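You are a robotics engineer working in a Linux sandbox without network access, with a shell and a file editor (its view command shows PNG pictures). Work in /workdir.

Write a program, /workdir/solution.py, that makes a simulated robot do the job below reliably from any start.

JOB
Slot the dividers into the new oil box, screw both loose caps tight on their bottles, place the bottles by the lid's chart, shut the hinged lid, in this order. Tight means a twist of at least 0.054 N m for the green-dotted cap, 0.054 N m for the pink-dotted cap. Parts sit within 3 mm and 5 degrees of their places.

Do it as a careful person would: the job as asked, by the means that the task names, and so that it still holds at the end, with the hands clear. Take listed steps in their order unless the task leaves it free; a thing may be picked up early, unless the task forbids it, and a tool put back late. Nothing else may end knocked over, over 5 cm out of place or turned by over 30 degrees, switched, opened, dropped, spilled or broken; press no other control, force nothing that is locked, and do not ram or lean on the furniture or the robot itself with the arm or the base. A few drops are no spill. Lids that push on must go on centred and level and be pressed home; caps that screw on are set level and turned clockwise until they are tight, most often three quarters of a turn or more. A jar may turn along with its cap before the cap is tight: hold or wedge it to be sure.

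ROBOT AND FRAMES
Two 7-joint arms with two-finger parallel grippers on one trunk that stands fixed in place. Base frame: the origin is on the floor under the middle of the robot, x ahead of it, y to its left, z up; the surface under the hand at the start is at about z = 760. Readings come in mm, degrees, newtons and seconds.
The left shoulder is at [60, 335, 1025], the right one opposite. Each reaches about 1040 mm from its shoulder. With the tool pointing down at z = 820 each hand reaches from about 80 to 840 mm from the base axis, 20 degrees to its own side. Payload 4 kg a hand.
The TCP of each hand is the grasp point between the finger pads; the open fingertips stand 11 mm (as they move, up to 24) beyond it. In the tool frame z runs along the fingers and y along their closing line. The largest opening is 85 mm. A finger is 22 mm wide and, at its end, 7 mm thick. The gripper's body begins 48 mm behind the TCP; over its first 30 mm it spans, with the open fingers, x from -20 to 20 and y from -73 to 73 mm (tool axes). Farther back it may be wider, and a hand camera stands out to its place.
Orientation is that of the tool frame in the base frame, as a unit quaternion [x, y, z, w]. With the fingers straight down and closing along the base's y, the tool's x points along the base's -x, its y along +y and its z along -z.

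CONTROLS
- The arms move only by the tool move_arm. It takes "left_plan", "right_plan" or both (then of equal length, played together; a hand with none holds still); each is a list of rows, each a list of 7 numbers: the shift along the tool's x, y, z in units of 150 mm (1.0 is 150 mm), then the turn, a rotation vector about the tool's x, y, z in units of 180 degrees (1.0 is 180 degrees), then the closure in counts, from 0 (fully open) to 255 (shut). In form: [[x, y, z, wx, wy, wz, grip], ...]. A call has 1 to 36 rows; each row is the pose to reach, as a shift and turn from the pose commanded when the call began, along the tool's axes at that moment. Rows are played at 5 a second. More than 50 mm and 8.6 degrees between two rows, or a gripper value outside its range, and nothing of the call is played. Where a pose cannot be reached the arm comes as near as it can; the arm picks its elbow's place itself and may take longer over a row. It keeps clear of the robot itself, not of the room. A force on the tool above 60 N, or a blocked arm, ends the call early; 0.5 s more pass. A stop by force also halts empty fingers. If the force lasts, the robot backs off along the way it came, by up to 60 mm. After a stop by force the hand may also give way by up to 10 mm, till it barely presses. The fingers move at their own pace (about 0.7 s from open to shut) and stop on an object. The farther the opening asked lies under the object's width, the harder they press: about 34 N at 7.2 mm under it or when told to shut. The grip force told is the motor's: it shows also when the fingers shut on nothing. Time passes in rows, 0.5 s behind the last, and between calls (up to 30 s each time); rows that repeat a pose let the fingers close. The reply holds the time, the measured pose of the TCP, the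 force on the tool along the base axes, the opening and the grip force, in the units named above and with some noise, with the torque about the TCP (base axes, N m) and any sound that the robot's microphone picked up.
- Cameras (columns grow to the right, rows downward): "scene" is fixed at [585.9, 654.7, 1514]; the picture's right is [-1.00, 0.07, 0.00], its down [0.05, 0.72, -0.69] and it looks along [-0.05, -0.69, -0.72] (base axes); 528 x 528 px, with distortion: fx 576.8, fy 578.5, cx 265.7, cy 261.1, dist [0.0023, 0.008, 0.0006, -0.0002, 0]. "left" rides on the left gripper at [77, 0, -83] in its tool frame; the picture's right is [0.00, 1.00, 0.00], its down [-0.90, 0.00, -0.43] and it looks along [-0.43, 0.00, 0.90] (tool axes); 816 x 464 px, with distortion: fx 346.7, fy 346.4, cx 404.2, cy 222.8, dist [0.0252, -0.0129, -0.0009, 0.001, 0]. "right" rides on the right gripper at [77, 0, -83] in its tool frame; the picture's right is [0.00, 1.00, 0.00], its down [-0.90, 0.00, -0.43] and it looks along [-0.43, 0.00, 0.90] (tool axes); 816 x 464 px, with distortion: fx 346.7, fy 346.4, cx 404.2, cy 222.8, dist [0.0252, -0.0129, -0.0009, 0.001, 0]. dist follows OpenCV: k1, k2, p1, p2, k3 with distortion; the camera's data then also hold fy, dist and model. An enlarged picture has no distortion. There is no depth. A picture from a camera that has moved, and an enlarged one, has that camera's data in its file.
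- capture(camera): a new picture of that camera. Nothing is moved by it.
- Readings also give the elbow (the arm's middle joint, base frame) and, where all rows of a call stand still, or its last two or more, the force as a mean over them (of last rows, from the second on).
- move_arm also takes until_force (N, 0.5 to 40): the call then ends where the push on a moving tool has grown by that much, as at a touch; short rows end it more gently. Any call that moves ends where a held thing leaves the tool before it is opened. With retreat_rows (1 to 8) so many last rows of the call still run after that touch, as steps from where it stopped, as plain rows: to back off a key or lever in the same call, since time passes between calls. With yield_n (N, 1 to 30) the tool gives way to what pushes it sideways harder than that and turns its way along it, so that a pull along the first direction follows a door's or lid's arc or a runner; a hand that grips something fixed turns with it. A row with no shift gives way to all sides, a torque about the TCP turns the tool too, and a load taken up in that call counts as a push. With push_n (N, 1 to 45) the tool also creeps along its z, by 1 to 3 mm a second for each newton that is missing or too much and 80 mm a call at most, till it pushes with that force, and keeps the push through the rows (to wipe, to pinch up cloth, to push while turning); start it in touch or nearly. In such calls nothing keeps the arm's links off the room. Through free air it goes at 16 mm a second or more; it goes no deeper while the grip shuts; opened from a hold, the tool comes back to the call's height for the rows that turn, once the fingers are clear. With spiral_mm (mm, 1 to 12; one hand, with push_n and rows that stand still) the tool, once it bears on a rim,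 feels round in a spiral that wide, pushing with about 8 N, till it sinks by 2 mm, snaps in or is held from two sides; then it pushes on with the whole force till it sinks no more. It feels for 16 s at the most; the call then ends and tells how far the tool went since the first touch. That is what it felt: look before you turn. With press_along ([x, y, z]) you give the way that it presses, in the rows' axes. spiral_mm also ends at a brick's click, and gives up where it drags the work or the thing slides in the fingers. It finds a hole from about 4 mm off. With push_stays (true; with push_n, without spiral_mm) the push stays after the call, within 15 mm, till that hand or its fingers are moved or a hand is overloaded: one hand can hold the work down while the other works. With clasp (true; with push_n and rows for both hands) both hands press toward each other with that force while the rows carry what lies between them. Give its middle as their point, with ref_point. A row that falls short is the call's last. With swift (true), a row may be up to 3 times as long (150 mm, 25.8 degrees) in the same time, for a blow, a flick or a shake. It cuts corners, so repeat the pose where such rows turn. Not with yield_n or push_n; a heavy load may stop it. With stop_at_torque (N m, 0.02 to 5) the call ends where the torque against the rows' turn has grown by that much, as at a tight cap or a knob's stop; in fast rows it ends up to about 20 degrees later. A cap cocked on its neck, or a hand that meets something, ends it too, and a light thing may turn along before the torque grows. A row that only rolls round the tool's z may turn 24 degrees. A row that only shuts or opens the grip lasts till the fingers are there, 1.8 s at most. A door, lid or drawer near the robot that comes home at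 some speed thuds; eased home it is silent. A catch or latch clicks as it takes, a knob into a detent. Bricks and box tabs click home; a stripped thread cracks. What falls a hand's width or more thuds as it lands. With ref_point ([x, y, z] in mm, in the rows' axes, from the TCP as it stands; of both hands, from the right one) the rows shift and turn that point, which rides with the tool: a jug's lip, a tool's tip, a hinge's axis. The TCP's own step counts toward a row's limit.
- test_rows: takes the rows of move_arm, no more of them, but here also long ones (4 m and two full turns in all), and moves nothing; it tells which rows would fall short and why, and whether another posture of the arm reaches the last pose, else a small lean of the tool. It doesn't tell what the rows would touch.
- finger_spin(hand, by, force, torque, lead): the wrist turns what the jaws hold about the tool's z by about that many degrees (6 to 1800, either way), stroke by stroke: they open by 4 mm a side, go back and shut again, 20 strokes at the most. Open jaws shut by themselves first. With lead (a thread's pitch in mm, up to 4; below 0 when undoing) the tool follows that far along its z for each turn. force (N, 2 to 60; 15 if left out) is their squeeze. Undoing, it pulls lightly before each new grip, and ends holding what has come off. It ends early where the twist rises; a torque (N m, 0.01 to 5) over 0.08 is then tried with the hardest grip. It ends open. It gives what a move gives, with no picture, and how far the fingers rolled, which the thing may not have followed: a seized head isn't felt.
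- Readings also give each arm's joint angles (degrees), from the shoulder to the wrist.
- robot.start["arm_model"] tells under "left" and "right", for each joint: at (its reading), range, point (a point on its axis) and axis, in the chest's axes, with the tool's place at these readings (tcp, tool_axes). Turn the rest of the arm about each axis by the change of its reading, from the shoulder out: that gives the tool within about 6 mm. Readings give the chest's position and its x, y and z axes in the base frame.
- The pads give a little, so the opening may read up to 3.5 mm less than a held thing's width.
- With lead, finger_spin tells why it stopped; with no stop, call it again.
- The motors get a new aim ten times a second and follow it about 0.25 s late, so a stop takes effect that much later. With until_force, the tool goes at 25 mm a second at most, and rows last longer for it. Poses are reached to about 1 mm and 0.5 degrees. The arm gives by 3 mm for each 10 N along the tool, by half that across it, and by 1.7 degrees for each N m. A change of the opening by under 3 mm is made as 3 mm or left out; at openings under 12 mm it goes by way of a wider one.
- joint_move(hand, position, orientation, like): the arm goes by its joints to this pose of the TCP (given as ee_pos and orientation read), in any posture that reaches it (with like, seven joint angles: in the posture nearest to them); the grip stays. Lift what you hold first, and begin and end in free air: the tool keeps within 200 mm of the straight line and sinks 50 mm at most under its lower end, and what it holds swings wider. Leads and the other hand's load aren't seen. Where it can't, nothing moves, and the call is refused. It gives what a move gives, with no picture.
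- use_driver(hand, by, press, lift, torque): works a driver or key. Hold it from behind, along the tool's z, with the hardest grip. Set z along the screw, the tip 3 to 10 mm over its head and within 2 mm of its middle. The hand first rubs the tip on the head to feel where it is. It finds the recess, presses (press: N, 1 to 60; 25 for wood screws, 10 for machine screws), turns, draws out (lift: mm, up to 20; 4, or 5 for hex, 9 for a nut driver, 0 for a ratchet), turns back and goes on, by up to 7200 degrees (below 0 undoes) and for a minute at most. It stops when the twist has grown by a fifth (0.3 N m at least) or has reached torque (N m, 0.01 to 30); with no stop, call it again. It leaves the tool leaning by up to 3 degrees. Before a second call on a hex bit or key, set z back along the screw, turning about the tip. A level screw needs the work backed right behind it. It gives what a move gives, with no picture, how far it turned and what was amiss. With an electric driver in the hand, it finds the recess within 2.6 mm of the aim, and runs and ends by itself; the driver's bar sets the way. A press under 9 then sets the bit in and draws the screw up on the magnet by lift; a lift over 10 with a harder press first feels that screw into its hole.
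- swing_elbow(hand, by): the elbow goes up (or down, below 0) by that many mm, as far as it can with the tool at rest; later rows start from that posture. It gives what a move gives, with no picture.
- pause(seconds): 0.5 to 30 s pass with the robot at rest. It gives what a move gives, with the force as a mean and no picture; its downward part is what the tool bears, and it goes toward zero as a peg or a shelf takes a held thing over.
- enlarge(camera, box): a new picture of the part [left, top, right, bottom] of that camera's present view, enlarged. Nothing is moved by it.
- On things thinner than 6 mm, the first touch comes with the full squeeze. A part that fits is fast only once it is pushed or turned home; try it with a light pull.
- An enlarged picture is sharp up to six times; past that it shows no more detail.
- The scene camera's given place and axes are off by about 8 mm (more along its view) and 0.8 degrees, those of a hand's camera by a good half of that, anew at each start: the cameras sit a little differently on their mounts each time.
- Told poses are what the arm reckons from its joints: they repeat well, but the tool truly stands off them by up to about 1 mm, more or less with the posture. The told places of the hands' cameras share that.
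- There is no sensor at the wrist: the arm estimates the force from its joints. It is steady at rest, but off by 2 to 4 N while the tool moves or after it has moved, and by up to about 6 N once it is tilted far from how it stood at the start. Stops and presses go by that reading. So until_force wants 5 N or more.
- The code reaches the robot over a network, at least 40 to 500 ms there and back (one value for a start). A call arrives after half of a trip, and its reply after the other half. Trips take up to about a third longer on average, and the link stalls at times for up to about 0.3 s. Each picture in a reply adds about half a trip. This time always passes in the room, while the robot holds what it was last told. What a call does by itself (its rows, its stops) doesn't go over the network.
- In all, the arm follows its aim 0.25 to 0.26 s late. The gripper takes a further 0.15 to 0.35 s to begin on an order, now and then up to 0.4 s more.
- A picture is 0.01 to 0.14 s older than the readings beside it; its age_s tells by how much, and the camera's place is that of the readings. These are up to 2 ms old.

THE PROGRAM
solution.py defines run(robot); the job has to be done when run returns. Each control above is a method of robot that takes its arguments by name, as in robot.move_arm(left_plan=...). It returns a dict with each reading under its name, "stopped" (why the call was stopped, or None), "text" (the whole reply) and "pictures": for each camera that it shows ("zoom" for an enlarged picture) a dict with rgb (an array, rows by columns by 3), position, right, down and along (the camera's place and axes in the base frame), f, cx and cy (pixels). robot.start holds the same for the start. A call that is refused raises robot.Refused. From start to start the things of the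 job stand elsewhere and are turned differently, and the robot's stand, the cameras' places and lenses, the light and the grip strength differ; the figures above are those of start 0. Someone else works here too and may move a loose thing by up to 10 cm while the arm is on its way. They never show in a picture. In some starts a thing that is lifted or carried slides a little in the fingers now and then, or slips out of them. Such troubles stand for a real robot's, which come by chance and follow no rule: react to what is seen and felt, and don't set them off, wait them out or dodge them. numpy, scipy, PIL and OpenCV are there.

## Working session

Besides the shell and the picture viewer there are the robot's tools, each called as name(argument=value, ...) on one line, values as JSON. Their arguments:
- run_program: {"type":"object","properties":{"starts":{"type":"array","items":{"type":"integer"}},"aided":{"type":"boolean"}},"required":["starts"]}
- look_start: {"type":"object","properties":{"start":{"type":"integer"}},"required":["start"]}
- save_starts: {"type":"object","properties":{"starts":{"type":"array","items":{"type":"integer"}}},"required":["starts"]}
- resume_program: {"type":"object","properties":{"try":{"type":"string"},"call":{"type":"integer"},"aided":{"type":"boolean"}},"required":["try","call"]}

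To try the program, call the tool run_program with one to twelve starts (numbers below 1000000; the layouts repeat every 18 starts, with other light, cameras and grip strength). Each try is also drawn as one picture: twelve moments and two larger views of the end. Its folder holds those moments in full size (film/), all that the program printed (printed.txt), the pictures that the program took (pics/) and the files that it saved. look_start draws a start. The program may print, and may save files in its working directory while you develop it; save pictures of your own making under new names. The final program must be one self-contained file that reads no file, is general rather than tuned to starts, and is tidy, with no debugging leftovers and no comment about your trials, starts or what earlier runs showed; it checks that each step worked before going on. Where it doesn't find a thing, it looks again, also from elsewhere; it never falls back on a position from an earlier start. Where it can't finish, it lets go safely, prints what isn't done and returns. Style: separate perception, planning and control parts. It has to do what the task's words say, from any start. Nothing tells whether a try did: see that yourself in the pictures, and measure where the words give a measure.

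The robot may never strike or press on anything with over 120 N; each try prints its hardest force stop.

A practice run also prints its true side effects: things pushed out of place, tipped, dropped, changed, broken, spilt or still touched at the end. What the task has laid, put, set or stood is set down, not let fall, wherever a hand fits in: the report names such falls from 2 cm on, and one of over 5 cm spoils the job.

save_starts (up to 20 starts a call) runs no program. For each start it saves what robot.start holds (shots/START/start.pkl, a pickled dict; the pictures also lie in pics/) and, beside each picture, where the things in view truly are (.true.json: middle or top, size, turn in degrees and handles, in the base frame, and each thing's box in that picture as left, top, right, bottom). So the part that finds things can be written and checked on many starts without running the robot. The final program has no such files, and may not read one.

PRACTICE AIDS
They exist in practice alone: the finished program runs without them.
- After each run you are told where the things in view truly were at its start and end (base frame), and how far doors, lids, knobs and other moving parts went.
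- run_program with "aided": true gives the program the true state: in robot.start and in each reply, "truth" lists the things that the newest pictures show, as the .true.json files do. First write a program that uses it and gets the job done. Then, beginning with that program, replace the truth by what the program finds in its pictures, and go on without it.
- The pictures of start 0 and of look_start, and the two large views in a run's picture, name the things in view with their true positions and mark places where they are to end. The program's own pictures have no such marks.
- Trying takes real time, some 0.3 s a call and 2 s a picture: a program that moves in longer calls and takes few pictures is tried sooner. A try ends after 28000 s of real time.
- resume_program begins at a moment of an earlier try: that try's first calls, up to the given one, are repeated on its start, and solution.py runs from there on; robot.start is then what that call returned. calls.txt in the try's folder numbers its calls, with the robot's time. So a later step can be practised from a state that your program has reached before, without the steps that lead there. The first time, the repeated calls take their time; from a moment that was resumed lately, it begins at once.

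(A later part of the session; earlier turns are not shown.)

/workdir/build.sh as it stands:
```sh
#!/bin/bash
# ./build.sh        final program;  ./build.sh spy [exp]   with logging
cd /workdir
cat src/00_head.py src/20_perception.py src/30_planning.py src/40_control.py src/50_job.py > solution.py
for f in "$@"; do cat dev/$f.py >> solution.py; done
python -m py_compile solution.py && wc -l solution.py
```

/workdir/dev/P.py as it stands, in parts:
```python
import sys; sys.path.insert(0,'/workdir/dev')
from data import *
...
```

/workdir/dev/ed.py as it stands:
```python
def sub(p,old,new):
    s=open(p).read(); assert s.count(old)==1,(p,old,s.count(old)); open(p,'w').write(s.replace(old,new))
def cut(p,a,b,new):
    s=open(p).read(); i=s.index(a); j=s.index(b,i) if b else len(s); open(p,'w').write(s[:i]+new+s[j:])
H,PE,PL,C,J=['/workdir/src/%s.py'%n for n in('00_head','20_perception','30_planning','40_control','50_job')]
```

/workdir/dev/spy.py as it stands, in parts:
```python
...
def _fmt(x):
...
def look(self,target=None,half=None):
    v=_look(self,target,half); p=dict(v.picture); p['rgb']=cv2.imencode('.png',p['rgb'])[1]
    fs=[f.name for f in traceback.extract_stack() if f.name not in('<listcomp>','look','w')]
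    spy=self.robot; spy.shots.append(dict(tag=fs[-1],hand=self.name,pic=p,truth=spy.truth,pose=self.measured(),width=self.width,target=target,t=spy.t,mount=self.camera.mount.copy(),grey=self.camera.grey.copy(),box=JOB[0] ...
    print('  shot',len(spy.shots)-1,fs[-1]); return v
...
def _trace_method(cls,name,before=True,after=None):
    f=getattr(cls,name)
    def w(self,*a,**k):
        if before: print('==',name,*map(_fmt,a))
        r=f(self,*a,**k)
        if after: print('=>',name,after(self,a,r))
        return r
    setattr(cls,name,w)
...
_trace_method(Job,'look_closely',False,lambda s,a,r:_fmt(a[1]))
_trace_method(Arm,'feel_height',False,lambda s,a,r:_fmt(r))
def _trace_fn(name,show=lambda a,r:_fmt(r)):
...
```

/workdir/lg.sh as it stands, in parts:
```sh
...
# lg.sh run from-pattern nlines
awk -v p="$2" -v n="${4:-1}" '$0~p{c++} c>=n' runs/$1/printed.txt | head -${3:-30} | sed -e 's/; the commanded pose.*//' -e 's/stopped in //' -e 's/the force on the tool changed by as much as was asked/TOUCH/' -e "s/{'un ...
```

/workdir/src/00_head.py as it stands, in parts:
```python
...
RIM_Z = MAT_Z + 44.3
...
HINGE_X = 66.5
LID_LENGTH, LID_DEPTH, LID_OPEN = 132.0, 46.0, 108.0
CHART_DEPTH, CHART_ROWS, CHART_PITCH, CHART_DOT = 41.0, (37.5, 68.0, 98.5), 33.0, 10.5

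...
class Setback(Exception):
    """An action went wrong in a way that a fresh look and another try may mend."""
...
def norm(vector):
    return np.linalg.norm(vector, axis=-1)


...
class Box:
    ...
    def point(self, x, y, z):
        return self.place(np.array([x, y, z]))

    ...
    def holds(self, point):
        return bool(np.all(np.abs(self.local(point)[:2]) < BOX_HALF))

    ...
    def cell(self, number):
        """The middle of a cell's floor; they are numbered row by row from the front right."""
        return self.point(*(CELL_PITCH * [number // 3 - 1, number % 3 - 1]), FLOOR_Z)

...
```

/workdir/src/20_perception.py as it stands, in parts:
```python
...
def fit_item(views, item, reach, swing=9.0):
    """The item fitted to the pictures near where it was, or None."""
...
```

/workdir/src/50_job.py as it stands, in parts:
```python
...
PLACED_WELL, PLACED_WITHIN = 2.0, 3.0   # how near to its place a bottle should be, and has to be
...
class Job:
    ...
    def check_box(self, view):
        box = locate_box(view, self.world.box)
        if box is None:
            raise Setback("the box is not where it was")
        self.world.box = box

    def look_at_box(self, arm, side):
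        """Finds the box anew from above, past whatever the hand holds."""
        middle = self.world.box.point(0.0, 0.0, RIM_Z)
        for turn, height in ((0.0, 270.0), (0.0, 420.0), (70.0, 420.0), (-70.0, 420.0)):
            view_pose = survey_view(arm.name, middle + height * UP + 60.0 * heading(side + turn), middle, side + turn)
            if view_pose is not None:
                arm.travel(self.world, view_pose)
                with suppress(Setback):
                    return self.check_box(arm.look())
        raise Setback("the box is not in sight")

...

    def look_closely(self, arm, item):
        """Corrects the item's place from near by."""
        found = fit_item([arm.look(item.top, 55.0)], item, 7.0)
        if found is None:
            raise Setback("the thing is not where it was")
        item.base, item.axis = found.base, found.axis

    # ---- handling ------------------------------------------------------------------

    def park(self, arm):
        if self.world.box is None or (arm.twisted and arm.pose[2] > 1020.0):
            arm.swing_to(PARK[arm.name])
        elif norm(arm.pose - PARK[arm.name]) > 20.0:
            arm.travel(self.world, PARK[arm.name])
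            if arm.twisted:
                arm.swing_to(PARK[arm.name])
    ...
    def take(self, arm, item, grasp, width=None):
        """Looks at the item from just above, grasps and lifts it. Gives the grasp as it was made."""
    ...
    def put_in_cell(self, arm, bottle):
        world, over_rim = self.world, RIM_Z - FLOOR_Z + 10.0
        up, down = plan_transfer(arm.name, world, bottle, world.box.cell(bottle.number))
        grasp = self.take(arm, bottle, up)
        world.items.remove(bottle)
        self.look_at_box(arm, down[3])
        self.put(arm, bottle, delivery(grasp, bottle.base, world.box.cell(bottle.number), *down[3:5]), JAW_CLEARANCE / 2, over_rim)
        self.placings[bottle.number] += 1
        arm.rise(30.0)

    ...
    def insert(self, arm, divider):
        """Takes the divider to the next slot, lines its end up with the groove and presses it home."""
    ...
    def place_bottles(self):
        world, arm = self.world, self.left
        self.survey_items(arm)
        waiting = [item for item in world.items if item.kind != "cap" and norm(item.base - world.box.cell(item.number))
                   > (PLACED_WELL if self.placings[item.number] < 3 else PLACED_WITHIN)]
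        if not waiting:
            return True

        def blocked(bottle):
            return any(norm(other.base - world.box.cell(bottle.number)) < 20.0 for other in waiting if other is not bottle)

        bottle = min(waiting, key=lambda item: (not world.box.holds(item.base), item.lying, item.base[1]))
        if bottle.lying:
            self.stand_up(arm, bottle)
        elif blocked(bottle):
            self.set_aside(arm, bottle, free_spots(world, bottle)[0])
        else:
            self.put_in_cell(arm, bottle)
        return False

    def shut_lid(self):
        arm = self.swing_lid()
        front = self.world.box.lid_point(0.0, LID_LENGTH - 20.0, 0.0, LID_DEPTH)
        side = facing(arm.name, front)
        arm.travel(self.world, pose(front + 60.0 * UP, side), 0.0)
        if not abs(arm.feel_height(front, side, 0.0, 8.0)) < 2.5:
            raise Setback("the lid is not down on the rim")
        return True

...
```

```bash
cd /workdir; f(){ sed -n "$2p" runs/$1/printed.txt | sed -e 's/; the commanded pose.*//' -e 's/stopped in //' -e 's/the force on the tool changed by as much as was asked/TOUCH/' -e "s/{'until_force': \([0-9]*\).0}/u\1/" -e 's/ J \[[^]]*\]//' | cut -c1-${3:-170}; echo; }; declare -f f > fn.sh; f 020_start0 276,312; f 020_start0 603,622; f 020_start0 962,981; f 020_start0 1150,1178
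```

```text
  l 205 move 8  [499.3, 459.6, 1050.1] -0 -0 -0 F [-0.1, -1.0, -1.4] w 0.0 27 t 338.1 
  r 206 move 15  [489.6, -157.5, 961.4] 84 80 0 F [2.9, -4.0, 1.3] w 45.5 0 t 342.0 
  r 207 move 4  [487.6, -138.5, 857.4] 91 85 -1 F [2.1, -2.5, 1.2] w 45.5 0 t 343.5 
  l 208 move 11  [545.0, 163.0, 881.7] -15 -0 -0 F [0.0, -1.0, -2.3] w 32.9 0 t 346.6 
  shot 45 look_closely
=> look_closely bottle#3[544.5, 162.4, 769.0]
  l 211 move 1  [544.8, 162.5, 859.0] -15 -0 -0 F [0.3, -0.1, -2.4] w 32.9 0 t 349.1 
  l 212 move 5 u6 [544.2, 162.5, 836.6] -15 -0 -0 F [-1.3, -0.4, -2.6] w 32.9 0 t 350.9 
  l 213 move 1  [544.2, 162.5, 836.9] -15 -0 -0 F [-1.1, -0.5, -2.5] w 20.0 34 t 352.2 
      HELD l rose oil bottle [1.0, 0.2, 39.9] tilt 0
  l 214 move 4  [544.6, 162.4, 887.3] -15 -0 -0 F [-0.1, -1.4, -1.8] w 20.0 34 t 353.7 
      HELD l rose oil bottle [1.5, -0.1, 40.3] tilt 0
      TRUE rose oil bottle [546.0, 162.0, 847.0] -173.0 0
      TRUE pink-dotted cap [546.0, 162.0, 870.0] 134.0 0
  l 215 move 16  [487.8, -9.4, 897.1] 90 0 0 F [0.3, -1.0, -2.2] w 20.0 33 t 357.7 
      HELD l rose oil bottle [0.3, 0.4, 40.1] tilt 1
      TRUE rose oil bottle [488.0, -9.0, 857.0] -68.0 1
      TRUE pink-dotted cap [488.0, -9.0, 880.0] -122.0 1
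  r 216 move 8  [487.9, -22.1, 847.1] 91 85 -1 F [1.9, -4.5, -0.1] w 45.5 0 t 360.2 
  r 217 move 1  [488.0, -22.5, 847.1] 90 85 -0 F [2.1, -4.5, 0.0] w 24.8 34 t 362.0 
      HELD r rose oil bottle [11.2, -0.0, 13.5] tilt 1
  l 218 fing 0 {'hand': 'left', 'by': 360.0, 'force': 25.0, 'torque': 0.1, 'lead': 3.3} [487.7, -8.6, 897.2] 79 0 0 F [0.2, -2.4, -1.7] w 29.7 0 t 373.6 ['fingers rolled:
      TRUE pink-dotted cap [488.0, -8.0, 880.0] -133.0 0
  l 219 move 2  [487.9, -8.6, 896.8] 90 0 0 F [-1.5, -2.2, -0.8] w 29.9 0 t 374.8 
  l 220 move 1  [487.8, -8.7, 896.9] 90 0 0 F [-2.0, -1.9, -1.0] w 20.0 34 t 376.1 
      HELD l rose oil bottle [0.6, 0.3, 39.9] tilt 0
  r 221 move 1  [487.9, -22.3, 847.2] 90 85 -0 F [1.6, -2.3, 1.9] w 45.3 0 t 377.4 
  r 222 move 3  [487.3, -138.5, 857.2] 90 85 -0 F [3.2, -3.2, 0.5] w 45.3 0 t 378.8 
  l 223 move 17  [527.2, 109.6, 909.2] 16 -0 0 F [-1.4, -1.6, -1.8] w 0.0 27 t 381.6 ['row 11 (left hand): the held thing left the tool
      TRUE rose oil bottle [493.0, 79.0, 781.0] -1.0 90
      TRUE pink-dotted cap [492.0, 56.0, 781.0] 179.0 90
Setback: the thing slipped out of the fingers
== let_go left
  l 224 move 2  [526.8, 109.6, 979.0] 17 0 -0 F [-2.2, -1.9, -1.5] w 0.0 27 t 382.8 
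      TRUE rose oil bottle [495.0, 79.0, 781.0] -1.0 90
      TRUE pink-dotted cap [494.0, 56.0, 781.0] 179.0 90
  l 225 move 10  [499.2, 460.5, 1050.0] 0 -0 -0 F [-0.1, -2.3, -2.3] w 0.0 27 t 385.5 

  shot 98 survey_items
  shot 99 survey_items
  l 446 move 7  [533.4, 254.4, 1146.5] -0 8 -8 F [0.4, -0.3, -1.4] w 0.0 27 t 754.7 
  shot 100 survey_items
=> locate_box box[588.8, -18.2]@0.38 0.0s
  shot 101 survey_items
  shot 102 survey_items
=> find_items 9 0.3s
=> name_items [bottle#0[658.0, 159.9, 769.0] bottle#1[538.8, 269.1, 772.5] ax84 bottle#2[548.1, 18.6, 774.0] bottle#3[493.4, 108.7, 781.5] ax-90 bottle#4[603.0, 266.7, 77
== put_in_cell left bottle#7[544.9, 107.4, 769.0]
  l 453 move 11  [540.9, 109.1, 882.8] -30 10 -0 F [0.4, -1.1, -1.5] w 32.9 0 t 764.1 
  shot 103 look_closely
=> look_closely bottle#7[545.9, 106.9, 769.0]
  l 456 move 1  [543.1, 108.8, 861.1] -30 10 -0 F [0.1, -1.1, -2.1] w 32.9 0 t 766.6 
  l 457 move 5 u6 [543.5, 108.4, 838.4] -30 10 0 F [-1.3, 0.1, -0.4] w 32.9 0 t 768.4 
  l 458 move 1  [543.5, 108.4, 838.7] -30 10 0 F [-1.2, 0.3, -0.1] w 20.5 34 t 769.9 
      HELD l green-dotted cap [0.5, -0.5, 19.1] tilt 0
  l 459 move 4  [543.2, 108.2, 889.2] -30 10 -0 F [-0.9, 0.0, -1.0] w 0.0 27 t 771.5 ['row 4 (left hand): the held thing left the tool
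Setback: the thing slipped out of the fingers
== let_go left

=> locate_box box[589.1, -18.0]@0.33 0.0s
  shot 169 survey_items
  shot 170 survey_items
=> find_items 9 0.1s
=> name_items [bottle#0[549.2, -55.4, 774.0] bottle#1[538.9, 269.5, 772.5] ax84 bottle#2[548.3, 18.9, 774.0] bottle#3[588.5, -55.8, 774.0] bottle#4[607.7, 230.9, 769.0] b
== put_in_cell left bottle#4[607.7, 230.9, 769.0]
  l 709 move 11  [608.0, 232.3, 881.7] -15 -0 0 F [-0.6, -1.9, -2.3] w 32.9 0 t 1145.0 
  shot 171 look_closely
=> look_closely bottle#4[608.7, 230.4, 769.0]
  l 712 move 1  [608.1, 230.2, 859.0] -15 -0 -0 F [0.3, -1.7, -1.1] w 32.9 0 t 1147.6 
  l 713 move 5 u6 [609.3, 230.3, 837.2] -15 -0 -0 F [-0.2, -0.3, -2.5] w 32.9 0 t 1149.4 
  l 714 move 1  [609.4, 230.2, 837.5] -15 0 -0 F [-0.2, -0.6, -2.1] w 20.0 34 t 1150.9 
      HELD l chamomile oil bottle [-0.3, 0.2, 38.5] tilt 0
  l 715 move 4  [608.9, 230.4, 887.7] -15 -0 -0 F [-0.9, -1.2, -0.8] w 20.0 33 t 1152.4 
      HELD l chamomile oil bottle [0.3, 0.4, 38.7] tilt 0
      TRUE chamomile oil bottle [609.0, 230.0, 849.0] -65.0 0
  l 716 move 9  [604.7, 197.8, 998.2] -19 -0 0 F [0.0, -1.3, -1.9] w 0.0 28 t 1154.1 ['heard: thud', 'row 4 (left hand): the held thing left the tool
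      TRUE chamomile oil bottle [610.0, 282.0, 777.0] 11.0 101
Setback: the thing slipped out of the fingers
== let_go left

== swing_lid
  test right every row is in reach
  l 848 move 8  [500.9, 460.0, 1050.9] -0 -0 0 F [-0.3, -0.2, -1.1] w 0.0 27 t 1358.0 
  r 849 move 18  [692.7, -44.7, 948.8] 90 -0 -28 F [2.6, -0.7, -1.9] w 85.1 0 t 1363.0 
  r 850 move 5  [713.5, -42.8, 910.2] 90 -0 -28 F [2.5, 0.9, -1.1] w 85.1 0 t 1364.9 
  r 851 move 30 u15 [592.7, -43.7, 934.8] 91 -0 -38 F [4.9, 0.4, -1.3] w 58.0 0 t 1371.7 
      TRUE hinged lid [634.0, -20.0, 881.0] 49.9 None
  r 852 move 28 u15 [545.0, -42.9, 853.3] 90 0 -45 F [1.9, -0.3, -1.6] w 85.1 0 t 1378.0 ['heard: click']
      TRUE hinged lid [590.0, -20.0, 840.0] -0.0 None
  r 853 move 1  [524.1, -43.1, 883.8] 90 0 -45 F [5.5, -0.3, -1.9] w 85.1 0 t 1378.9 
  r 854 swin 0 {'hand': 'right', 'by': 46.96795374934254} [524.1, -43.2, 883.9] 90 0 -45 F [3.9, 0.8, -0.6] w 85.1 0 t 1384.4 
  r 855 move 14  [543.7, -18.6, 919.6] 33 0 -0 F [1.4, -0.4, 0.0] w 0.0 27 t 1388.4 
  r 856 move 1  [543.3, -18.3, 896.7] 33 0 -0 F [0.3, 0.6, 1.3] w 0.0 27 t 1389.4 
  r 857 move 8 u8 [543.8, -17.9, 878.9] 33 0 -0 F [0.8, -1.2, 6.1] w 0.0 24 t 1391.8 
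  r 858 move 1  [543.9, -18.0, 905.0] 33 0 -0 F [-0.3, -0.3, -0.4] w 0.0 27 t 1392.7 
=> feel_height -4.4
Setback: the lid is not down on the rim
== let_go left
== let_go right
  r 859 move 2  [543.7, -18.2, 975.7] 33 0 -0 F [1.0, 0.0, 1.4] w 0.0 28 t 1393.8 
  r 860 swin 0 {'hand': 'right', 'by': 85.85519205482433} [544.5, -18.3, 975.7] 33 -0 -0 F [0.8, -0.7, 0.1] w 0.0 28 t 1396.6 
  r 861 move 13  [500.0, -458.5, 1050.4] -0 -0 0 F [2.4, 0.1, 1.0] w 0.0 27 t 1400.7 
== swing_lid
  test right every row is in reach
  r 863 move 18  [691.3, -43.8, 948.3] 90 0 -28 F [2.3, -0.4, -0.5] w 85.1 0 t 1406.0 
  r 864 move 5  [713.0, -42.9, 910.5] 90 0 -28 F [2.3, 1.0, -0.6] w 85.1 0 t 1407.8 
  r 865 move 30 u15 [593.1, -43.9, 934.9] 90 -0 -38 F [1.9, 0.4, -1.8] w 58.0 0 t 1414.5 
  r 866 move 28 u15 [563.3, -43.1, 888.2] 90 0 -43 F [1.4, -1.2, 5.2] w 85.1 0 t 1419.2 ["row 20 (right hand): TOUCH
Setback: the lid met something
```

```bash
cd /workdir; . fn.sh; grep -h "=> feel_height" runs/020*/printed.txt | tr '\n' ' '; echo; grep -n "== put_in_cell\|TRUE lime\|TRUE rose" runs/020_start206/printed.txt | tail -32 | cut -c1-100; grep "=> name_items" runs/020_start206/printed.txt | tail -1; grep "=> locate_box" runs/020_start206/printed.txt | tail -7; cat runs/020_start206/calls.txt | tail -3
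```

```text
=> feel_height -0.22 => feel_height -0.22 => feel_height -0.02 => feel_height -0.3 => feel_height -4.4 => feel_height -0.52 => feel_height -0.42 => feel_height -0.58 => feel_height -0.35 => feel_height -5.7 
537:== put_in_cell left bottle#7[510.9, 134.7, 769.0]
547:      TRUE lime oil bottle [510.0, 133.0, 847.0] 153.0 1
551:      TRUE lime oil bottle [568.0, 36.0, 958.0] 168.0 17
553:      TRUE lime oil bottle [568.0, 36.0, 956.0] 168.0 17
559:      TRUE lime oil bottle [629.0, 29.0, 864.0] 168.0 1
563:      TRUE lime oil bottle [629.0, 29.0, 852.0] 168.0 1
567:      TRUE lime oil bottle [629.0, 29.0, 802.0] 168.0 1
583:== put_in_cell left bottle#7[628.5, 29.6, 774.0]
593:      TRUE lime oil bottle [629.0, 28.0, 851.0] 168.0 0
597:      TRUE lime oil bottle [568.0, 36.0, 956.0] 168.0 17
603:      TRUE lime oil bottle [628.0, 30.0, 863.0] 168.0 0
607:      TRUE lime oil bottle [628.0, 30.0, 852.0] 168.0 0
611:      TRUE lime oil bottle [628.0, 30.0, 802.0] 168.0 0
627:== put_in_cell left bottle#6[659.7, 155.7, 769.0]
666:== put_in_cell left bottle#2[615.6, 160.8, 769.0]
705:== put_in_cell left bottle#3[530.1, 197.2, 769.0]
715:      TRUE rose oil bottle [531.0, 196.0, 848.0] 70.0 1
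719:      TRUE rose oil bottle [574.0, 45.0, 956.0] 41.0 17
725:      TRUE rose oil bottle [589.0, -8.0, 864.0] 40.0 1
729:      TRUE rose oil bottle [588.0, -7.0, 852.0] 40.0 1
733:      TRUE rose oil bottle [589.0, -8.0, 802.0] 40.0 1
749:== put_in_cell left bottle#3[589.0, -6.7, 774.0]
759:      TRUE rose oil bottle [589.0, -8.0, 852.0] 40.0 0
763:      TRUE rose oil bottle [575.0, 43.0, 958.0] 40.0 8
769:      TRUE rose oil bottle [589.0, -7.0, 863.0] 40.0 0
773:      TRUE rose oil bottle [589.0, -7.0, 851.0] 40.0 0
777:      TRUE rose oil bottle [589.0, -7.0, 802.0] 40.0 0
793:== put_in_cell left bottle#8[599.7, 213.9, 769.0]
833:== put_in_cell left bottle#0[684.2, 221.5, 769.0]
872:== put_in_cell left bottle#4[599.6, 267.8, 769.0]
911:== put_in_cell left bottle#1[539.7, 271.6, 769.0]
950:== put_in_cell left bottle#5[659.5, 271.8, 769.0]
=> name_items [bottle#0[549.0, -5.9, 774.0] bottle#1[549.9, 30.3, 774.0] bottle#2[549.0, 67.0, 774.0] bottle#3[588.4, -6.1, 774.0] bottle#4[588.5, 30.1, 774.0] bottle#5[588.5, 67.1, 774.0] bottle#6[629.4, -6.3, 774.0] bottle#7[628.3, 31.6, 774.0] bottle#8[628.3, 69.1, 774.0]] 0.0s
=> locate_box box[588.9, 31.4]@0.20 0.0s
=> locate_box box[589.1, 30.6]@0.20 0.0s
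=> locate_box box[589.0, 30.8]@0.09 0.0s
=> locate_box box[589.0, 31.6]@0.15 0.0s
=> locate_box box[589.2, 30.8]@0.16 0.0s
=> locate_box box[589.2, 30.9]@0.12 0.0s
=> locate_box box[588.7, 31.7]@0.13 0.0s
781 1206.8 s move_arm
782 1208.8 s swing_elbow
783 1214.0 s move_arm
```

```bash
cd /workdir/dev; cat > /tmp/e1.py <<'E'
import sys; sys.path.insert(0,'/workdir/dev')
from ed import *
sub(J,"""        grasp = self.take(arm, bottle, up)
        world.items.remove(bottle)
        self.look_at_box(arm, down[3])
""","""        self.look_at_box(arm, down[3])
        grasp = self.take(arm, bottle, up)
""")
sub(J,'''"""Finds the box anew from above, past whatever the hand holds."""''','''"""Finds the box anew from above."""''')
sub(J,"""        waiting = [item for item in world.items if item.kind != "cap" and norm(item.base - world.box.cell(item.number))
                   > (PLACED_WELL if self.placings[item.number] < 3 else PLACED_WITHIN)]
""","""        bottles = [item for item in world.items if item.kind != "cap"]
        waiting = ([bottle for bottle in bottles if norm(bottle.base - world.box.cell(bottle.number)) > 9.0]
                   or self.off_centre(arm, bottles))
""")
sub(J,"""    # ---- handling ----""",'''    def off_centre(self, arm, bottles):
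        """Measures from near by which of the bottles in the box stand too far from their cells' middles."""
        self.look_at_box(arm, 0.0)
        view = arm.look(self.world.box.point(0.0, 0.0, RIM_Z), 150.0)
        self.check_box(view)
        for bottle in bottles:
            bottle.base = (fit_item([view], bottle, 4.0) or bottle).base
        return [bottle for bottle in bottles if norm(bottle.base - self.world.box.cell(bottle.number))
                > (PLACED_WELL if self.placings[bottle.number] < 3 else PLACED_WITHIN)]

    # ---- handling ----''')
sub(J,"LID_LENGTH - 20.0, 0.0, LID_DEPTH)","LID_LENGTH - 20.0, 0.0, LID_TOP)")
sub(J,"8.0)) < 2.5:\n            raise Setback(\"the lid is not","8.0)) < 3.0:\n            raise Setback(\"the lid is not")
sub(H,"LID_LENGTH, LID_DEPTH, LID_OPEN = 132.0, 46.0, 108.0","LID_LENGTH, LID_DEPTH, LID_OPEN = 132.0, 46.0, 108.0\nLID_TOP = 41.0                          # height of the shut lid over the rim, as a light press feels it")
sub('/workdir/dev/spy.py',"_trace_method(Arm,'feel_height'","_trace_method(Job,'off_centre',False,lambda s,a,r:_fmt([(b.base-s.world.box.cell(b.number))[:2].round(1) for b in sorted(a[1],key=lambda b:b.number)]))\n_trace_method(Arm,'feel_height'")
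E
python /tmp/e1.py; cd ..; ./build.sh spy
```

```text
1930 solution.py
```

run_program(starts=[300,301,302,303,304,305,307,308,309,310], aided=true)

```text
start 300: the program ran to its end; ended at 915 s after 629 calls; force stops 0; side effects: none; picture: runs/021_start300/film.png
truly, at the start (base frame, mm): long divider middle [710.0, -215.0, 785.0], turned -90.0 degrees; short divider middle [610.0, -215.0, 785.0], turned -90.0 degrees; long divider middle [660.0, -215.0, 785.0], turned -90.0 degrees; short divider middle [560.0, -215.0, 785.0], turned -90.0 degrees; patchouli oil bottle middle [650.0, 163.0, 799.0], turned -115.0 degrees; lime oil bottle middle [590.0, 105.0, 797.0], turned -78.0 degrees; clove oil bottle middle [710.0, 105.0, 799.0], turned -91.0 degrees; jasmine oil bottle middle [710.0, 221.0, 799.0], turned -104.0 degrees; chamomile oil bottle middle [650.0, 217.0, 799.0], turned -67.0 degrees; rose oil bottle middle [590.0, 159.0, 797.0], turned -80.0 degrees; pepper oil bottle middle [661.0, 113.0, 799.0], turned -138.0 degrees; mandarin oil bottle middle [590.0, 221.0, 799.0], turned -106.0 degrees; juniper oil bottle middle [710.0, 159.0, 799.0], turned -69.0 degrees; green-dotted cap middle [478.0, 18.0, 769.0], turned 174.0 degrees; pink-dotted cap middle [501.0, 159.0, 778.0], turned -179.0 degrees; hinged lid middle [753.0, -20.0, 868.0], turned to 108.0 degrees (shut 0.0, open 108.0)
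truly, at the end (base frame, mm): long divider middle [639.0, -2.0, 790.0], turned 0.0 degrees; short divider middle [659.0, -20.0, 790.0], turned -90.0 degrees; long divider middle [639.0, -39.0, 790.0], turned 0.0 degrees; short divider middle [619.0, -20.0, 790.0], turned -90.0 degrees; patchouli oil bottle middle [679.0, 16.0, 804.0], turned -145.0 degrees; lime oil bottle middle [679.0, -21.0, 802.0], turned -149.0 degrees; clove oil bottle middle [679.0, -57.0, 804.0], turned -136.0 degrees; jasmine oil bottle middle [638.0, 15.0, 804.0], turned -134.0 degrees; chamomile oil bottle middle [638.0, -20.0, 804.0], turned -97.0 degrees; rose oil bottle middle [640.0, -57.0, 802.0], turned 176.0 degrees; pepper oil bottle middle [600.0, 16.0, 804.0], turned -153.0 degrees; mandarin oil bottle middle [600.0, -21.0, 804.0], turned -136.0 degrees; juniper oil bottle middle [600.0, -58.0, 804.0], turned -84.0 degrees; green-dotted cap middle [679.0, -21.0, 825.0], turned 57.0 degrees; pink-dotted cap middle [640.0, -57.0, 825.0], turned 50.0 degrees; hinged lid middle [639.0, -20.0, 840.0], turned to -0.0 degrees (shut 0.0, open 108.0)
truly, parts that move: hinged lid turns from 0 (shut) to 108 (open) degrees: 108 at the start, -0 to 108 on the way, -0 at the end
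                                                                                                                                                                                                                                                                                                                                                                                                                                                                                                                                                                                                                                                                                                                                                                                                                                                                                                                                                                                                                                                                                                                                                                                                                                                                                                                                                                                                                                                                                                                                                                                                                                                                                                                                                                                                                                                                                                                                                                                                                                                                                                                                                                                                                                                                                                                                                                                                                                                                                                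                                                                                
END t 915.0 cpu 33

start 301: the program ran to its end; ended at 976 s after 622 calls; force stops 0; side effects: none; picture: runs/021_start301/film.png
truly, at the start (base frame, mm): long divider middle [660.0, -215.0, 785.0], turned -90.0 degrees; short divider middle [560.0, -215.0, 785.0], turned -90.0 degrees; long divider middle [610.0, -215.0, 785.0], turned -90.0 degrees; short divider middle [510.0, -215.0, 785.0], turned -90.0 degrees; patchouli oil bottle middle [607.0, 139.0, 799.0], turned -15.0 degrees; lime oil bottle middle [485.0, 31.0, 797.0], turned -56.0 degrees; clove oil bottle middle [660.0, 105.0, 799.0], turned -91.0 degrees; jasmine oil bottle middle [647.0, 222.0, 799.0], turned -171.0 degrees; chamomile oil bottle middle [600.0, 217.0, 799.0], turned -67.0 degrees; rose oil bottle middle [469.0, 128.0, 797.0], turned -46.0 degrees; pepper oil bottle middle [612.0, 76.0, 799.0], turned 131.0 degrees; mandarin oil bottle middle [514.0, 219.0, 799.0], turned -161.0 degrees; juniper oil bottle middle [660.0, 159.0, 799.0], turned -69.0 degrees; green-dotted cap middle [435.0, 34.0, 769.0], turned 133.0 degrees; pink-dotted cap middle [449.0, 186.0, 778.0], turned -140.0 degrees; hinged lid middle [703.0, -20.0, 868.0], turned to 108.0 degrees (shut 0.0, open 108.0)
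truly, at the end (base frame, mm): long divider middle [590.0, -2.0, 790.0], turned 0.0 degrees; short divider middle [610.0, -20.0, 790.0], turned -90.0 degrees; long divider middle [590.0, -39.0, 790.0], turned 0.0 degrees; short divider middle [570.0, -21.0, 790.0], turned -90.0 degrees; patchouli oil bottle middle [629.0, 17.0, 804.0], turned 60.0 degrees; lime oil bottle middle [629.0, -19.0, 802.0], turned -124.0 degrees; clove oil bottle middle [631.0, -57.0, 804.0], turned -121.0 degrees; jasmine oil bottle middle [591.0, 16.0, 804.0], turned 159.0 degrees; chamomile oil bottle middle [591.0, -20.0, 804.0], turned -97.0 degrees; rose oil bottle middle [590.0, -57.0, 802.0], turned -152.0 degrees; pepper oil bottle middle [550.0, 17.0, 804.0], turned 176.0 degrees; mandarin oil bottle middle [551.0, -20.0, 804.0], turned 170.0 degrees; juniper oil bottle middle [552.0, -57.0, 804.0], turned -99.0 degrees; green-dotted cap middle [629.0, -19.0, 825.0], turned 36.0 degrees; pink-dotted cap middle [590.0, -57.0, 825.0], turned 169.0 degrees; hinged lid middle [590.0, -20.0, 840.0], turned to -0.0 degrees (shut 0.0, open 108.0)
truly, parts that move: hinged lid turns from 0 (shut) to 108 (open) degrees: 108 at the start, -0 to 108 on the way, -0 at the end
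                                                                                                                                                                                                                                                                                                                                                                                                                                                                                                                                                                                                                                                                                                                                                                                                                                                                                                                                                                                                                                                                                                                                                                                                                                                                                                                                                                                                                                                                                                                                                                                                                                                                                                                                                                                                                                                                                                                                                                                                                                                                                                                                                                                                                                                                                                                                                                                                                                                                                                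                                                                                
END t 975.7 cpu 42

start 302: the program ran to its end; ended at 279 s after 192 calls; force stops 0; side effects: none; picture: runs/021_start302/film.png
truly, at the start (base frame, mm): long divider middle [710.0, -165.0, 785.0], turned -90.0 degrees; short divider middle [610.0, -165.0, 785.0], turned -90.0 degrees; long divider middle [660.0, -165.0, 785.0], turned -90.0 degrees; short divider middle [560.0, -165.0, 785.0], turned -90.0 degrees; patchouli oil bottle middle [650.0, 213.0, 799.0], turned -115.0 degrees; lime oil bottle middle [576.0, 131.0, 797.0], turned 20.0 degrees; clove oil bottle middle [710.0, 155.0, 799.0], turned -91.0 degrees; jasmine oil bottle middle [672.0, 347.0, 773.0], turned 0.0 degrees; chamomile oil bottle middle [650.0, 267.0, 799.0], turned -67.0 degrees; rose oil bottle middle [590.0, 209.0, 797.0], turned -80.0 degrees; pepper oil bottle middle [667.0, 141.0, 799.0], turned -120.0 degrees; mandarin oil bottle middle [590.0, 271.0, 799.0], turned -106.0 degrees; juniper oil bottle middle [710.0, 209.0, 799.0], turned -69.0 degrees; green-dotted cap middle [496.0, 99.0, 778.0], turned 149.0 degrees; pink-dotted cap middle [533.0, 209.0, 778.0], turned -90.0 degrees; hinged lid middle [753.0, 30.0, 868.0], turned to 108.0 degrees (shut 0.0, open 108.0)
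truly, at the end (base frame, mm): long divider middle [710.0, -165.0, 785.0], turned -90.0 degrees; short divider middle [610.0, -165.0, 785.0], turned -90.0 degrees; long divider middle [660.0, -165.0, 785.0], turned -90.0 degrees; short divider middle [560.0, -165.0, 785.0], turned -90.0 degrees; patchouli oil bottle middle [650.0, 213.0, 799.0], turned -115.0 degrees; lime oil bottle middle [576.0, 131.0, 797.0], turned 20.0 degrees; clove oil bottle middle [710.0, 155.0, 799.0], turned -91.0 degrees; jasmine oil bottle middle [672.0, 347.0, 773.0], turned 0.0 degrees; chamomile oil bottle middle [650.0, 267.0, 799.0], turned -67.0 degrees; rose oil bottle middle [590.0, 209.0, 797.0], turned -80.0 degrees; pepper oil bottle middle [667.0, 141.0, 799.0], turned -120.0 degrees; mandarin oil bottle middle [590.0, 271.0, 799.0], turned -106.0 degrees; juniper oil bottle middle [710.0, 209.0, 799.0], turned -69.0 degrees; green-dotted cap middle [496.0, 99.0, 778.0], turned 149.0 degrees; pink-dotted cap middle [533.0, 209.0, 778.0], turned -90.0 degrees; hinged lid middle [753.0, 30.0, 868.0], turned to 108.0 degrees (shut 0.0, open 108.0)
truly, parts that move: hinged lid turns from 0 (shut) to 108 (open) degrees: 108 at the start, 108 to 108 on the way, 108 at the end
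                                                                                                                                                                                                                                                                                                                                                                                                                                                                                                                                                                                                                                                                                                                                                                                                                                                                                                                                                                                                                                                                                                                                                                                                                                                                                                                                                                                                                                                                                                                                                                                                                                                                                                                                                                                                                                                                                                                                                                                                                                                                                                                                                                                                                                                                                                                                                                                                                                                                                                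                                                                                
END t 278.8 cpu 10

start 303: the program ran to its end; ended at 1141 s after 715 calls; force stops 0; side effects: none; picture: runs/021_start303/film.png
truly, at the start (base frame, mm): long divider middle [610.0, -215.0, 785.0], turned -90.0 degrees; short divider middle [510.0, -215.0, 785.0], turned -90.0 degrees; long divider middle [560.0, -215.0, 785.0], turned -90.0 degrees; short divider middle [460.0, -215.0, 785.0], turned -90.0 degrees; patchouli oil bottle middle [550.0, 163.0, 799.0], turned -115.0 degrees; lime oil bottle middle [490.0, 105.0, 797.0], turned -78.0 degrees; clove oil bottle middle [609.0, 85.0, 799.0], turned -1.0 degrees; jasmine oil bottle middle [607.0, 297.0, 790.0], turned -179.0 degrees; chamomile oil bottle middle [556.0, 304.0, 790.0], turned 178.0 degrees; rose oil bottle middle [490.0, 159.0, 797.0], turned -80.0 degrees; pepper oil bottle middle [550.0, 101.0, 799.0], turned -93.0 degrees; mandarin oil bottle middle [449.0, 227.0, 799.0], turned -150.0 degrees; juniper oil bottle middle [617.0, 179.0, 799.0], turned 21.0 degrees; green-dotted cap middle [375.0, 88.0, 770.0], turned 80.0 degrees; pink-dotted cap middle [433.0, 159.0, 778.0], turned -90.0 degrees; hinged lid middle [653.0, -20.0, 868.0], turned to 108.0 degrees (shut 0.0, open 108.0)
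truly, at the end (base frame, mm): long divider middle [540.0, -2.0, 790.0], turned 0.0 degrees; short divider middle [560.0, -21.0, 790.0], turned -90.0 degrees; long divider middle [540.0, -39.0, 790.0], turned 0.0 degrees; short divider middle [520.0, -20.0, 790.0], turned -90.0 degrees; patchouli oil bottle middle [580.0, 16.0, 804.0], turned -145.0 degrees; lime oil bottle middle [581.0, -20.0, 802.0], turned -175.0 degrees; clove oil bottle middle [580.0, -57.0, 804.0], turned -16.0 degrees; jasmine oil bottle middle [541.0, 16.0, 804.0], turned 137.0 degrees; chamomile oil bottle middle [540.0, -21.0, 804.0], turned 133.0 degrees; rose oil bottle middle [541.0, -57.0, 802.0], turned 170.0 degrees; pepper oil bottle middle [501.0, 17.0, 804.0], turned -123.0 degrees; mandarin oil bottle middle [502.0, -20.0, 804.0], turned -180.0 degrees; juniper oil bottle middle [501.0, -56.0, 804.0], turned -9.0 degrees; green-dotted cap middle [581.0, -20.0, 825.0], turned -92.0 degrees; pink-dotted cap middle [541.0, -57.0, 825.0], turned 131.0 degrees; hinged lid middle [540.0, -20.0, 840.0], turned to -0.0 degrees (shut 0.0, open 108.0)
truly, parts that move: hinged lid turns from 0 (shut) to 108 (open) degrees: 108 at the start, -0 to 108 on the way, -0 at the end
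                                                                                                                                                                                                                                                                                                                                                                                                                                                                                                                                                                                                                                                                                                                                                                                                                                                                                                                                                                                                                                                                                                                                                                                                                                                                                                                                                                                                                                                                                                                                                                                                                                                                                                                                                                                                                                                                                                                                                                                                                                                                                                                                                                                                                                                                                                                                                                                                                                                                                                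                                                                               
END t 1141.3 cpu 42

start 304: the program ran to its end; ended at 971 s after 679 calls; force stops 0; side effects: none; picture: runs/021_start304/film.png
truly, at the start (base frame, mm): long divider middle [610.0, -215.0, 785.0], turned -90.0 degrees; short divider middle [510.0, -215.0, 785.0], turned -90.0 degrees; long divider middle [560.0, -215.0, 785.0], turned -90.0 degrees; short divider middle [460.0, -215.0, 785.0], turned -90.0 degrees; patchouli oil bottle middle [553.0, 145.0, 799.0], turned 27.0 degrees; lime oil bottle middle [454.0, 101.0, 797.0], turned 180.0 degrees; clove oil bottle middle [610.0, 105.0, 799.0], turned -91.0 degrees; jasmine oil bottle middle [637.0, 337.0, 790.0], turned -25.0 degrees; chamomile oil bottle middle [587.0, 302.0, 790.0], turned -52.0 degrees; rose oil bottle middle [490.0, 159.0, 797.0], turned -80.0 degrees; pepper oil bottle middle [550.0, 101.0, 799.0], turned -93.0 degrees; mandarin oil bottle middle [469.0, 216.0, 799.0], turned 93.0 degrees; juniper oil bottle middle [610.0, 159.0, 799.0], turned -69.0 degrees; green-dotted cap middle [415.0, 78.0, 778.0], turned -42.0 degrees; pink-dotted cap middle [424.0, 184.0, 778.0], turned 54.0 degrees; hinged lid middle [653.0, -20.0, 868.0], turned to 108.0 degrees (shut 0.0, open 108.0)
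truly, at the end (base frame, mm): long divider middle [540.0, -2.0, 790.0], turned 0.0 degrees; short divider middle [560.0, -20.0, 790.0], turned -90.0 degrees; long divider middle [540.0, -39.0, 790.0], turned 0.0 degrees; short divider middle [520.0, -20.0, 790.0], turned -90.0 degrees; patchouli oil bottle middle [580.0, 16.0, 804.0], turned 102.0 degrees; lime oil bottle middle [580.0, -19.0, 802.0], turned 113.0 degrees; clove oil bottle middle [581.0, -57.0, 804.0], turned -121.0 degrees; jasmine oil bottle middle [540.0, 17.0, 804.0], turned -65.0 degrees; chamomile oil bottle middle [541.0, -19.0, 804.0], turned -97.0 degrees; rose oil bottle middle [542.0, -56.0, 802.0], turned 165.0 degrees; pepper oil bottle middle [500.0, 16.0, 804.0], turned -64.0 degrees; mandarin oil bottle middle [502.0, -19.0, 804.0], turned 49.0 degrees; juniper oil bottle middle [501.0, -57.0, 804.0], turned -99.0 degrees; green-dotted cap middle [580.0, -19.0, 825.0], turned -179.0 degrees; pink-dotted cap middle [542.0, -56.0, 825.0], turned -106.0 degrees; hinged lid middle [540.0, -20.0, 840.0], turned to -0.0 degrees (shut 0.0, open 108.0)
truly, parts that move: hinged lid turns from 0 (shut) to 108 (open) degrees: 108 at the start, -0 to 108 on the way, -0 at the end
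                                                                                                                                                                                                                                                                                                                                                                                                                                                                                                                                                                                                                                                                                                                                                                                                                                                                                                                                                                                                                                                                                                                                                                                                                                                                                                                                                                                                                                                                                                                                                                                                                                                                                                                                                                                                                                                                                                                                                                                                                                                                                                                                                                                                                                                                                                                                                                                                                                                                                                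                                                                                
END t 970.9 cpu 43

start 305: the program ran to its end; ended at 979 s after 682 calls; force stops 0; side effects: none; picture: runs/021_start305/film.png
truly, at the start (base frame, mm): long divider middle [710.0, -215.0, 785.0], turned -90.0 degrees; short divider middle [610.0, -215.0, 785.0], turned -90.0 degrees; long divider middle [660.0, -215.0, 785.0], turned -90.0 degrees; short divider middle [560.0, -215.0, 785.0], turned -90.0 degrees; patchouli oil bottle middle [637.0, 145.0, 799.0], turned 110.0 degrees; lime oil bottle middle [590.0, 105.0, 797.0], turned -78.0 degrees; clove oil bottle middle [725.0, 107.0, 799.0], turned -100.0 degrees; jasmine oil bottle middle [735.0, 228.0, 799.0], turned 16.0 degrees; chamomile oil bottle middle [693.0, 225.0, 799.0], turned -84.0 degrees; rose oil bottle middle [590.0, 159.0, 797.0], turned -80.0 degrees; pepper oil bottle middle [650.0, 101.0, 799.0], turned -93.0 degrees; mandarin oil bottle middle [562.0, 298.0, 773.0], turned 2.0 degrees; juniper oil bottle middle [735.0, 156.0, 799.0], turned 83.0 degrees; green-dotted cap middle [477.0, 63.0, 770.0], turned -87.0 degrees; pink-dotted cap middle [544.0, 148.0, 778.0], turned -138.0 degrees; hinged lid middle [753.0, -20.0, 868.0], turned to 108.0 degrees (shut 0.0, open 108.0)
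truly, at the end (base frame, mm): long divider middle [640.0, -3.0, 790.0], turned 0.0 degrees; short divider middle [660.0, -21.0, 790.0], turned -90.0 degrees; long divider middle [640.0, -39.0, 790.0], turned 0.0 degrees; short divider middle [620.0, -21.0, 790.0], turned -90.0 degrees; patchouli oil bottle middle [680.0, 16.0, 804.0], turned 80.0 degrees; lime oil bottle middle [680.0, -20.0, 802.0], turned -151.0 degrees; clove oil bottle middle [680.0, -57.0, 804.0], turned -100.0 degrees; jasmine oil bottle middle [641.0, 17.0, 804.0], turned -14.0 degrees; chamomile oil bottle middle [640.0, -20.0, 804.0], turned -114.0 degrees; rose oil bottle middle [641.0, -57.0, 802.0], turned -174.0 degrees; pepper oil bottle middle [601.0, 16.0, 804.0], turned -63.0 degrees; mandarin oil bottle middle [602.0, -20.0, 804.0], turned -122.0 degrees; juniper oil bottle middle [601.0, -58.0, 804.0], turned -37.0 degrees; green-dotted cap middle [680.0, -20.0, 825.0], turned -133.0 degrees; pink-dotted cap middle [641.0, -57.0, 825.0], turned 100.0 degrees; hinged lid middle [640.0, -21.0, 840.0], turned to -0.0 degrees (shut 0.0, open 108.0)
truly, parts that move: hinged lid turns from 0 (shut) to 108 (open) degrees: 108 at the start, -0 to 108 on the way, -0 at the end
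                                                                                                                                                                                                                                                                                                                                                                                                                                                                                                                                                                                                                                                                                                                                                                                                                                                                                                                                                                                                                                                                                                                                                                                                                                                                                                                                                                                                                                                                                                                                                                                                                                                                                                                                                                                                                                                                                                                                                                                                                                                                                                                                                                                                                                                                                                                                                                                                                                                                                                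                                                                                
END t 979.3 cpu 47

start 307: the program ran to its end; ended at 1139 s after 672 calls; force stops 0; side effects: none; picture: runs/021_start307/film.png
truly, at the start (base frame, mm): long divider middle [560.0, -265.0, 785.0], turned -90.0 degrees; short divider middle [460.0, -265.0, 785.0], turned -90.0 degrees; long divider middle [510.0, -265.0, 785.0], turned -90.0 degrees; short divider middle [410.0, -265.0, 785.0], turned -90.0 degrees; patchouli oil bottle middle [500.0, 113.0, 799.0], turned -115.0 degrees; lime oil bottle middle [440.0, 55.0, 797.0], turned -78.0 degrees; clove oil bottle middle [560.0, 55.0, 799.0], turned -91.0 degrees; jasmine oil bottle middle [560.0, 171.0, 799.0], turned -104.0 degrees; chamomile oil bottle middle [541.0, 252.0, 772.0], turned -177.0 degrees; rose oil bottle middle [402.0, 100.0, 797.0], turned -25.0 degrees; pepper oil bottle middle [500.0, 51.0, 799.0], turned -93.0 degrees; mandarin oil bottle middle [462.0, 203.0, 799.0], turned -41.0 degrees; juniper oil bottle middle [560.0, 109.0, 799.0], turned -69.0 degrees; green-dotted cap middle [384.0, 12.0, 778.0], turned -172.0 degrees; pink-dotted cap middle [352.0, 105.0, 778.0], turned -176.0 degrees; hinged lid middle [603.0, -70.0, 868.0], turned to 108.0 degrees (shut 0.0, open 108.0)
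truly, at the end (base frame, mm): long divider middle [491.0, -52.0, 790.0], turned 0.0 degrees; short divider middle [511.0, -71.0, 790.0], turned -90.0 degrees; long divider middle [491.0, -90.0, 790.0], turned 0.0 degrees; short divider middle [471.0, -71.0, 790.0], turned -90.0 degrees; patchouli oil bottle middle [531.0, -34.0, 804.0], turned -130.0 degrees; lime oil bottle middle [531.0, -71.0, 802.0], turned -151.0 degrees; clove oil bottle middle [531.0, -108.0, 804.0], turned -121.0 degrees; jasmine oil bottle middle [491.0, -34.0, 804.0], turned -134.0 degrees; chamomile oil bottle middle [491.0, -71.0, 804.0], turned 177.0 degrees; rose oil bottle middle [492.0, -107.0, 802.0], turned -125.0 degrees; pepper oil bottle middle [451.0, -34.0, 804.0], turned -78.0 degrees; mandarin oil bottle middle [451.0, -70.0, 804.0], turned -71.0 degrees; juniper oil bottle middle [451.0, -108.0, 804.0], turned -84.0 degrees; green-dotted cap middle [531.0, -71.0, 825.0], turned 52.0 degrees; pink-dotted cap middle [492.0, -107.0, 825.0], turned 56.0 degrees; hinged lid middle [491.0, -71.0, 840.0], turned to -0.0 degrees (shut 0.0, open 108.0)
truly, parts that move: hinged lid turns from 0 (shut) to 108 (open) degrees: 108 at the start, -0 to 108 on the way, -0 at the end
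                                                                                                                                                                                                                                                                                                                                                                                                                                                                                                                                                                                                                                                                                                                                                                                                                                                                                                                                                                                                                                                                                                                                                                                                                                                                                                                                                                                                                                                                                                                                                                                                                                                                                                                                                                                                                                                                                                                                                                                                                                                                                                                                                                                                                                                                                                                                                                                                                                                                                                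                                                                               
END t 1139.2 cpu 56

start 308: the program ran to its end; ended at 986 s after 620 calls; force stops 0; side effects: none; picture: runs/021_start308/film.png
truly, at the start (base frame, mm): long divider middle [560.0, -215.0, 785.0], turned -90.0 degrees; short divider middle [460.0, -215.0, 785.0], turned -90.0 degrees; long divider middle [510.0, -215.0, 785.0], turned -90.0 degrees; short divider middle [410.0, -215.0, 785.0], turned -90.0 degrees; patchouli oil bottle middle [493.0, 156.0, 799.0], turned -98.0 degrees; lime oil bottle middle [428.0, 116.0, 797.0], turned 76.0 degrees; clove oil bottle middle [560.0, 105.0, 799.0], turned -91.0 degrees; jasmine oil bottle middle [563.0, 301.0, 790.0], turned -167.0 degrees; chamomile oil bottle middle [511.0, 247.0, 799.0], turned 51.0 degrees; rose oil bottle middle [440.0, 159.0, 797.0], turned -80.0 degrees; pepper oil bottle middle [493.0, 109.0, 799.0], turned 74.0 degrees; mandarin oil bottle middle [404.0, 236.0, 799.0], turned -19.0 degrees; juniper oil bottle middle [560.0, 159.0, 799.0], turned -69.0 degrees; green-dotted cap middle [370.0, 121.0, 778.0], turned 88.0 degrees; pink-dotted cap middle [325.0, 175.0, 769.0], turned 152.0 degrees; hinged lid middle [603.0, -20.0, 868.0], turned to 108.0 degrees (shut 0.0, open 108.0)
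truly, at the end (base frame, mm): long divider middle [490.0, -2.0, 790.0], turned 0.0 degrees; short divider middle [510.0, -21.0, 790.0], turned -90.0 degrees; long divider middle [490.0, -39.0, 790.0], turned 0.0 degrees; short divider middle [470.0, -21.0, 790.0], turned -90.0 degrees; patchouli oil bottle middle [530.0, 15.0, 804.0], turned -8.0 degrees; lime oil bottle middle [529.0, -21.0, 802.0], turned 22.0 degrees; clove oil bottle middle [529.0, -57.0, 804.0], turned -91.0 degrees; jasmine oil bottle middle [491.0, 16.0, 804.0], turned 149.0 degrees; chamomile oil bottle middle [490.0, -19.0, 804.0], turned 21.0 degrees; rose oil bottle middle [490.0, -58.0, 802.0], turned 178.0 degrees; pepper oil bottle middle [450.0, 17.0, 804.0], turned 89.0 degrees; mandarin oil bottle middle [451.0, -21.0, 804.0], turned -64.0 degrees; juniper oil bottle middle [450.0, -57.0, 804.0], turned -99.0 degrees; green-dotted cap middle [529.0, -21.0, 825.0], turned 9.0 degrees; pink-dotted cap middle [490.0, -58.0, 825.0], turned 16.0 degrees; hinged lid middle [490.0, -21.0, 840.0], turned to -0.0 degrees (shut 0.0, open 108.0)
truly, parts that move: hinged lid turns from 0 (shut) to 108 (open) degrees: 108 at the start, -0 to 108 on the way, -0 at the end
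                                                                                                                                                                                                                                                                                                                                                                                                                                                                                                                                                                                                                                                                                                                                                                                                                                                                                                                                                                                                                                                                                                                                                                                                                                                                                                                                                                                                                                                                                                                                                                                                                                                                                                                                                                                                                                                                                                                                                                                                                                                                                                                                                                                                                                                                                                                                                                                                                                                                                                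                                                                                
END t 985.7 cpu 38

start 309: the program ran to its end; ended at 261 s after 129 calls; force stops 0; side effects: none; picture: runs/021_start309/film.png
truly, at the start (base frame, mm): long divider middle [610.0, -215.0, 785.0], turned -90.0 degrees; short divider middle [510.0, -215.0, 785.0], turned -90.0 degrees; long divider middle [560.0, -215.0, 785.0], turned -90.0 degrees; short divider middle [460.0, -215.0, 785.0], turned -90.0 degrees; patchouli oil bottle middle [550.0, 163.0, 799.0], turned -115.0 degrees; lime oil bottle middle [486.0, 74.0, 797.0], turned 103.0 degrees; clove oil bottle middle [593.0, 120.0, 799.0], turned 85.0 degrees; jasmine oil bottle middle [617.0, 253.0, 799.0], turned -33.0 degrees; chamomile oil bottle middle [550.0, 217.0, 799.0], turned -67.0 degrees; rose oil bottle middle [490.0, 159.0, 797.0], turned -80.0 degrees; pepper oil bottle middle [550.0, 101.0, 799.0], turned -93.0 degrees; mandarin oil bottle middle [470.0, 240.0, 799.0], turned -171.0 degrees; juniper oil bottle middle [634.0, 169.0, 799.0], turned -18.0 degrees; green-dotted cap middle [441.0, 3.0, 778.0], turned -69.0 degrees; pink-dotted cap middle [433.0, 159.0, 778.0], turned -90.0 degrees; hinged lid middle [653.0, -20.0, 868.0], turned to 108.0 degrees (shut 0.0, open 108.0)
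truly, at the end (base frame, mm): long divider middle [610.0, -215.0, 785.0], turned -90.0 degrees; short divider middle [510.0, -215.0, 785.0], turned -90.0 degrees; long divider middle [560.0, -215.0, 785.0], turned -90.0 degrees; short divider middle [460.0, -215.0, 785.0], turned -90.0 degrees; patchouli oil bottle middle [550.0, 163.0, 799.0], turned -115.0 degrees; lime oil bottle middle [486.0, 74.0, 797.0], turned 103.0 degrees; clove oil bottle middle [593.0, 120.0, 799.0], turned 85.0 degrees; jasmine oil bottle middle [617.0, 253.0, 799.0], turned -33.0 degrees; chamomile oil bottle middle [550.0, 217.0, 799.0], turned -67.0 degrees; rose oil bottle middle [490.0, 159.0, 797.0], turned -80.0 degrees; pepper oil bottle middle [550.0, 101.0, 799.0], turned -93.0 degrees; mandarin oil bottle middle [470.0, 240.0, 799.0], turned -171.0 degrees; juniper oil bottle middle [634.0, 169.0, 799.0], turned -18.0 degrees; green-dotted cap middle [441.0, 3.0, 778.0], turned -69.0 degrees; pink-dotted cap middle [433.0, 159.0, 778.0], turned -90.0 degrees; hinged lid middle [653.0, -20.0, 868.0], turned to 108.0 degrees (shut 0.0, open 108.0)
truly, parts that move: hinged lid turns from 0 (shut) to 108 (open) degrees: 108 at the start, 108 to 108 on the way, 108 at the end
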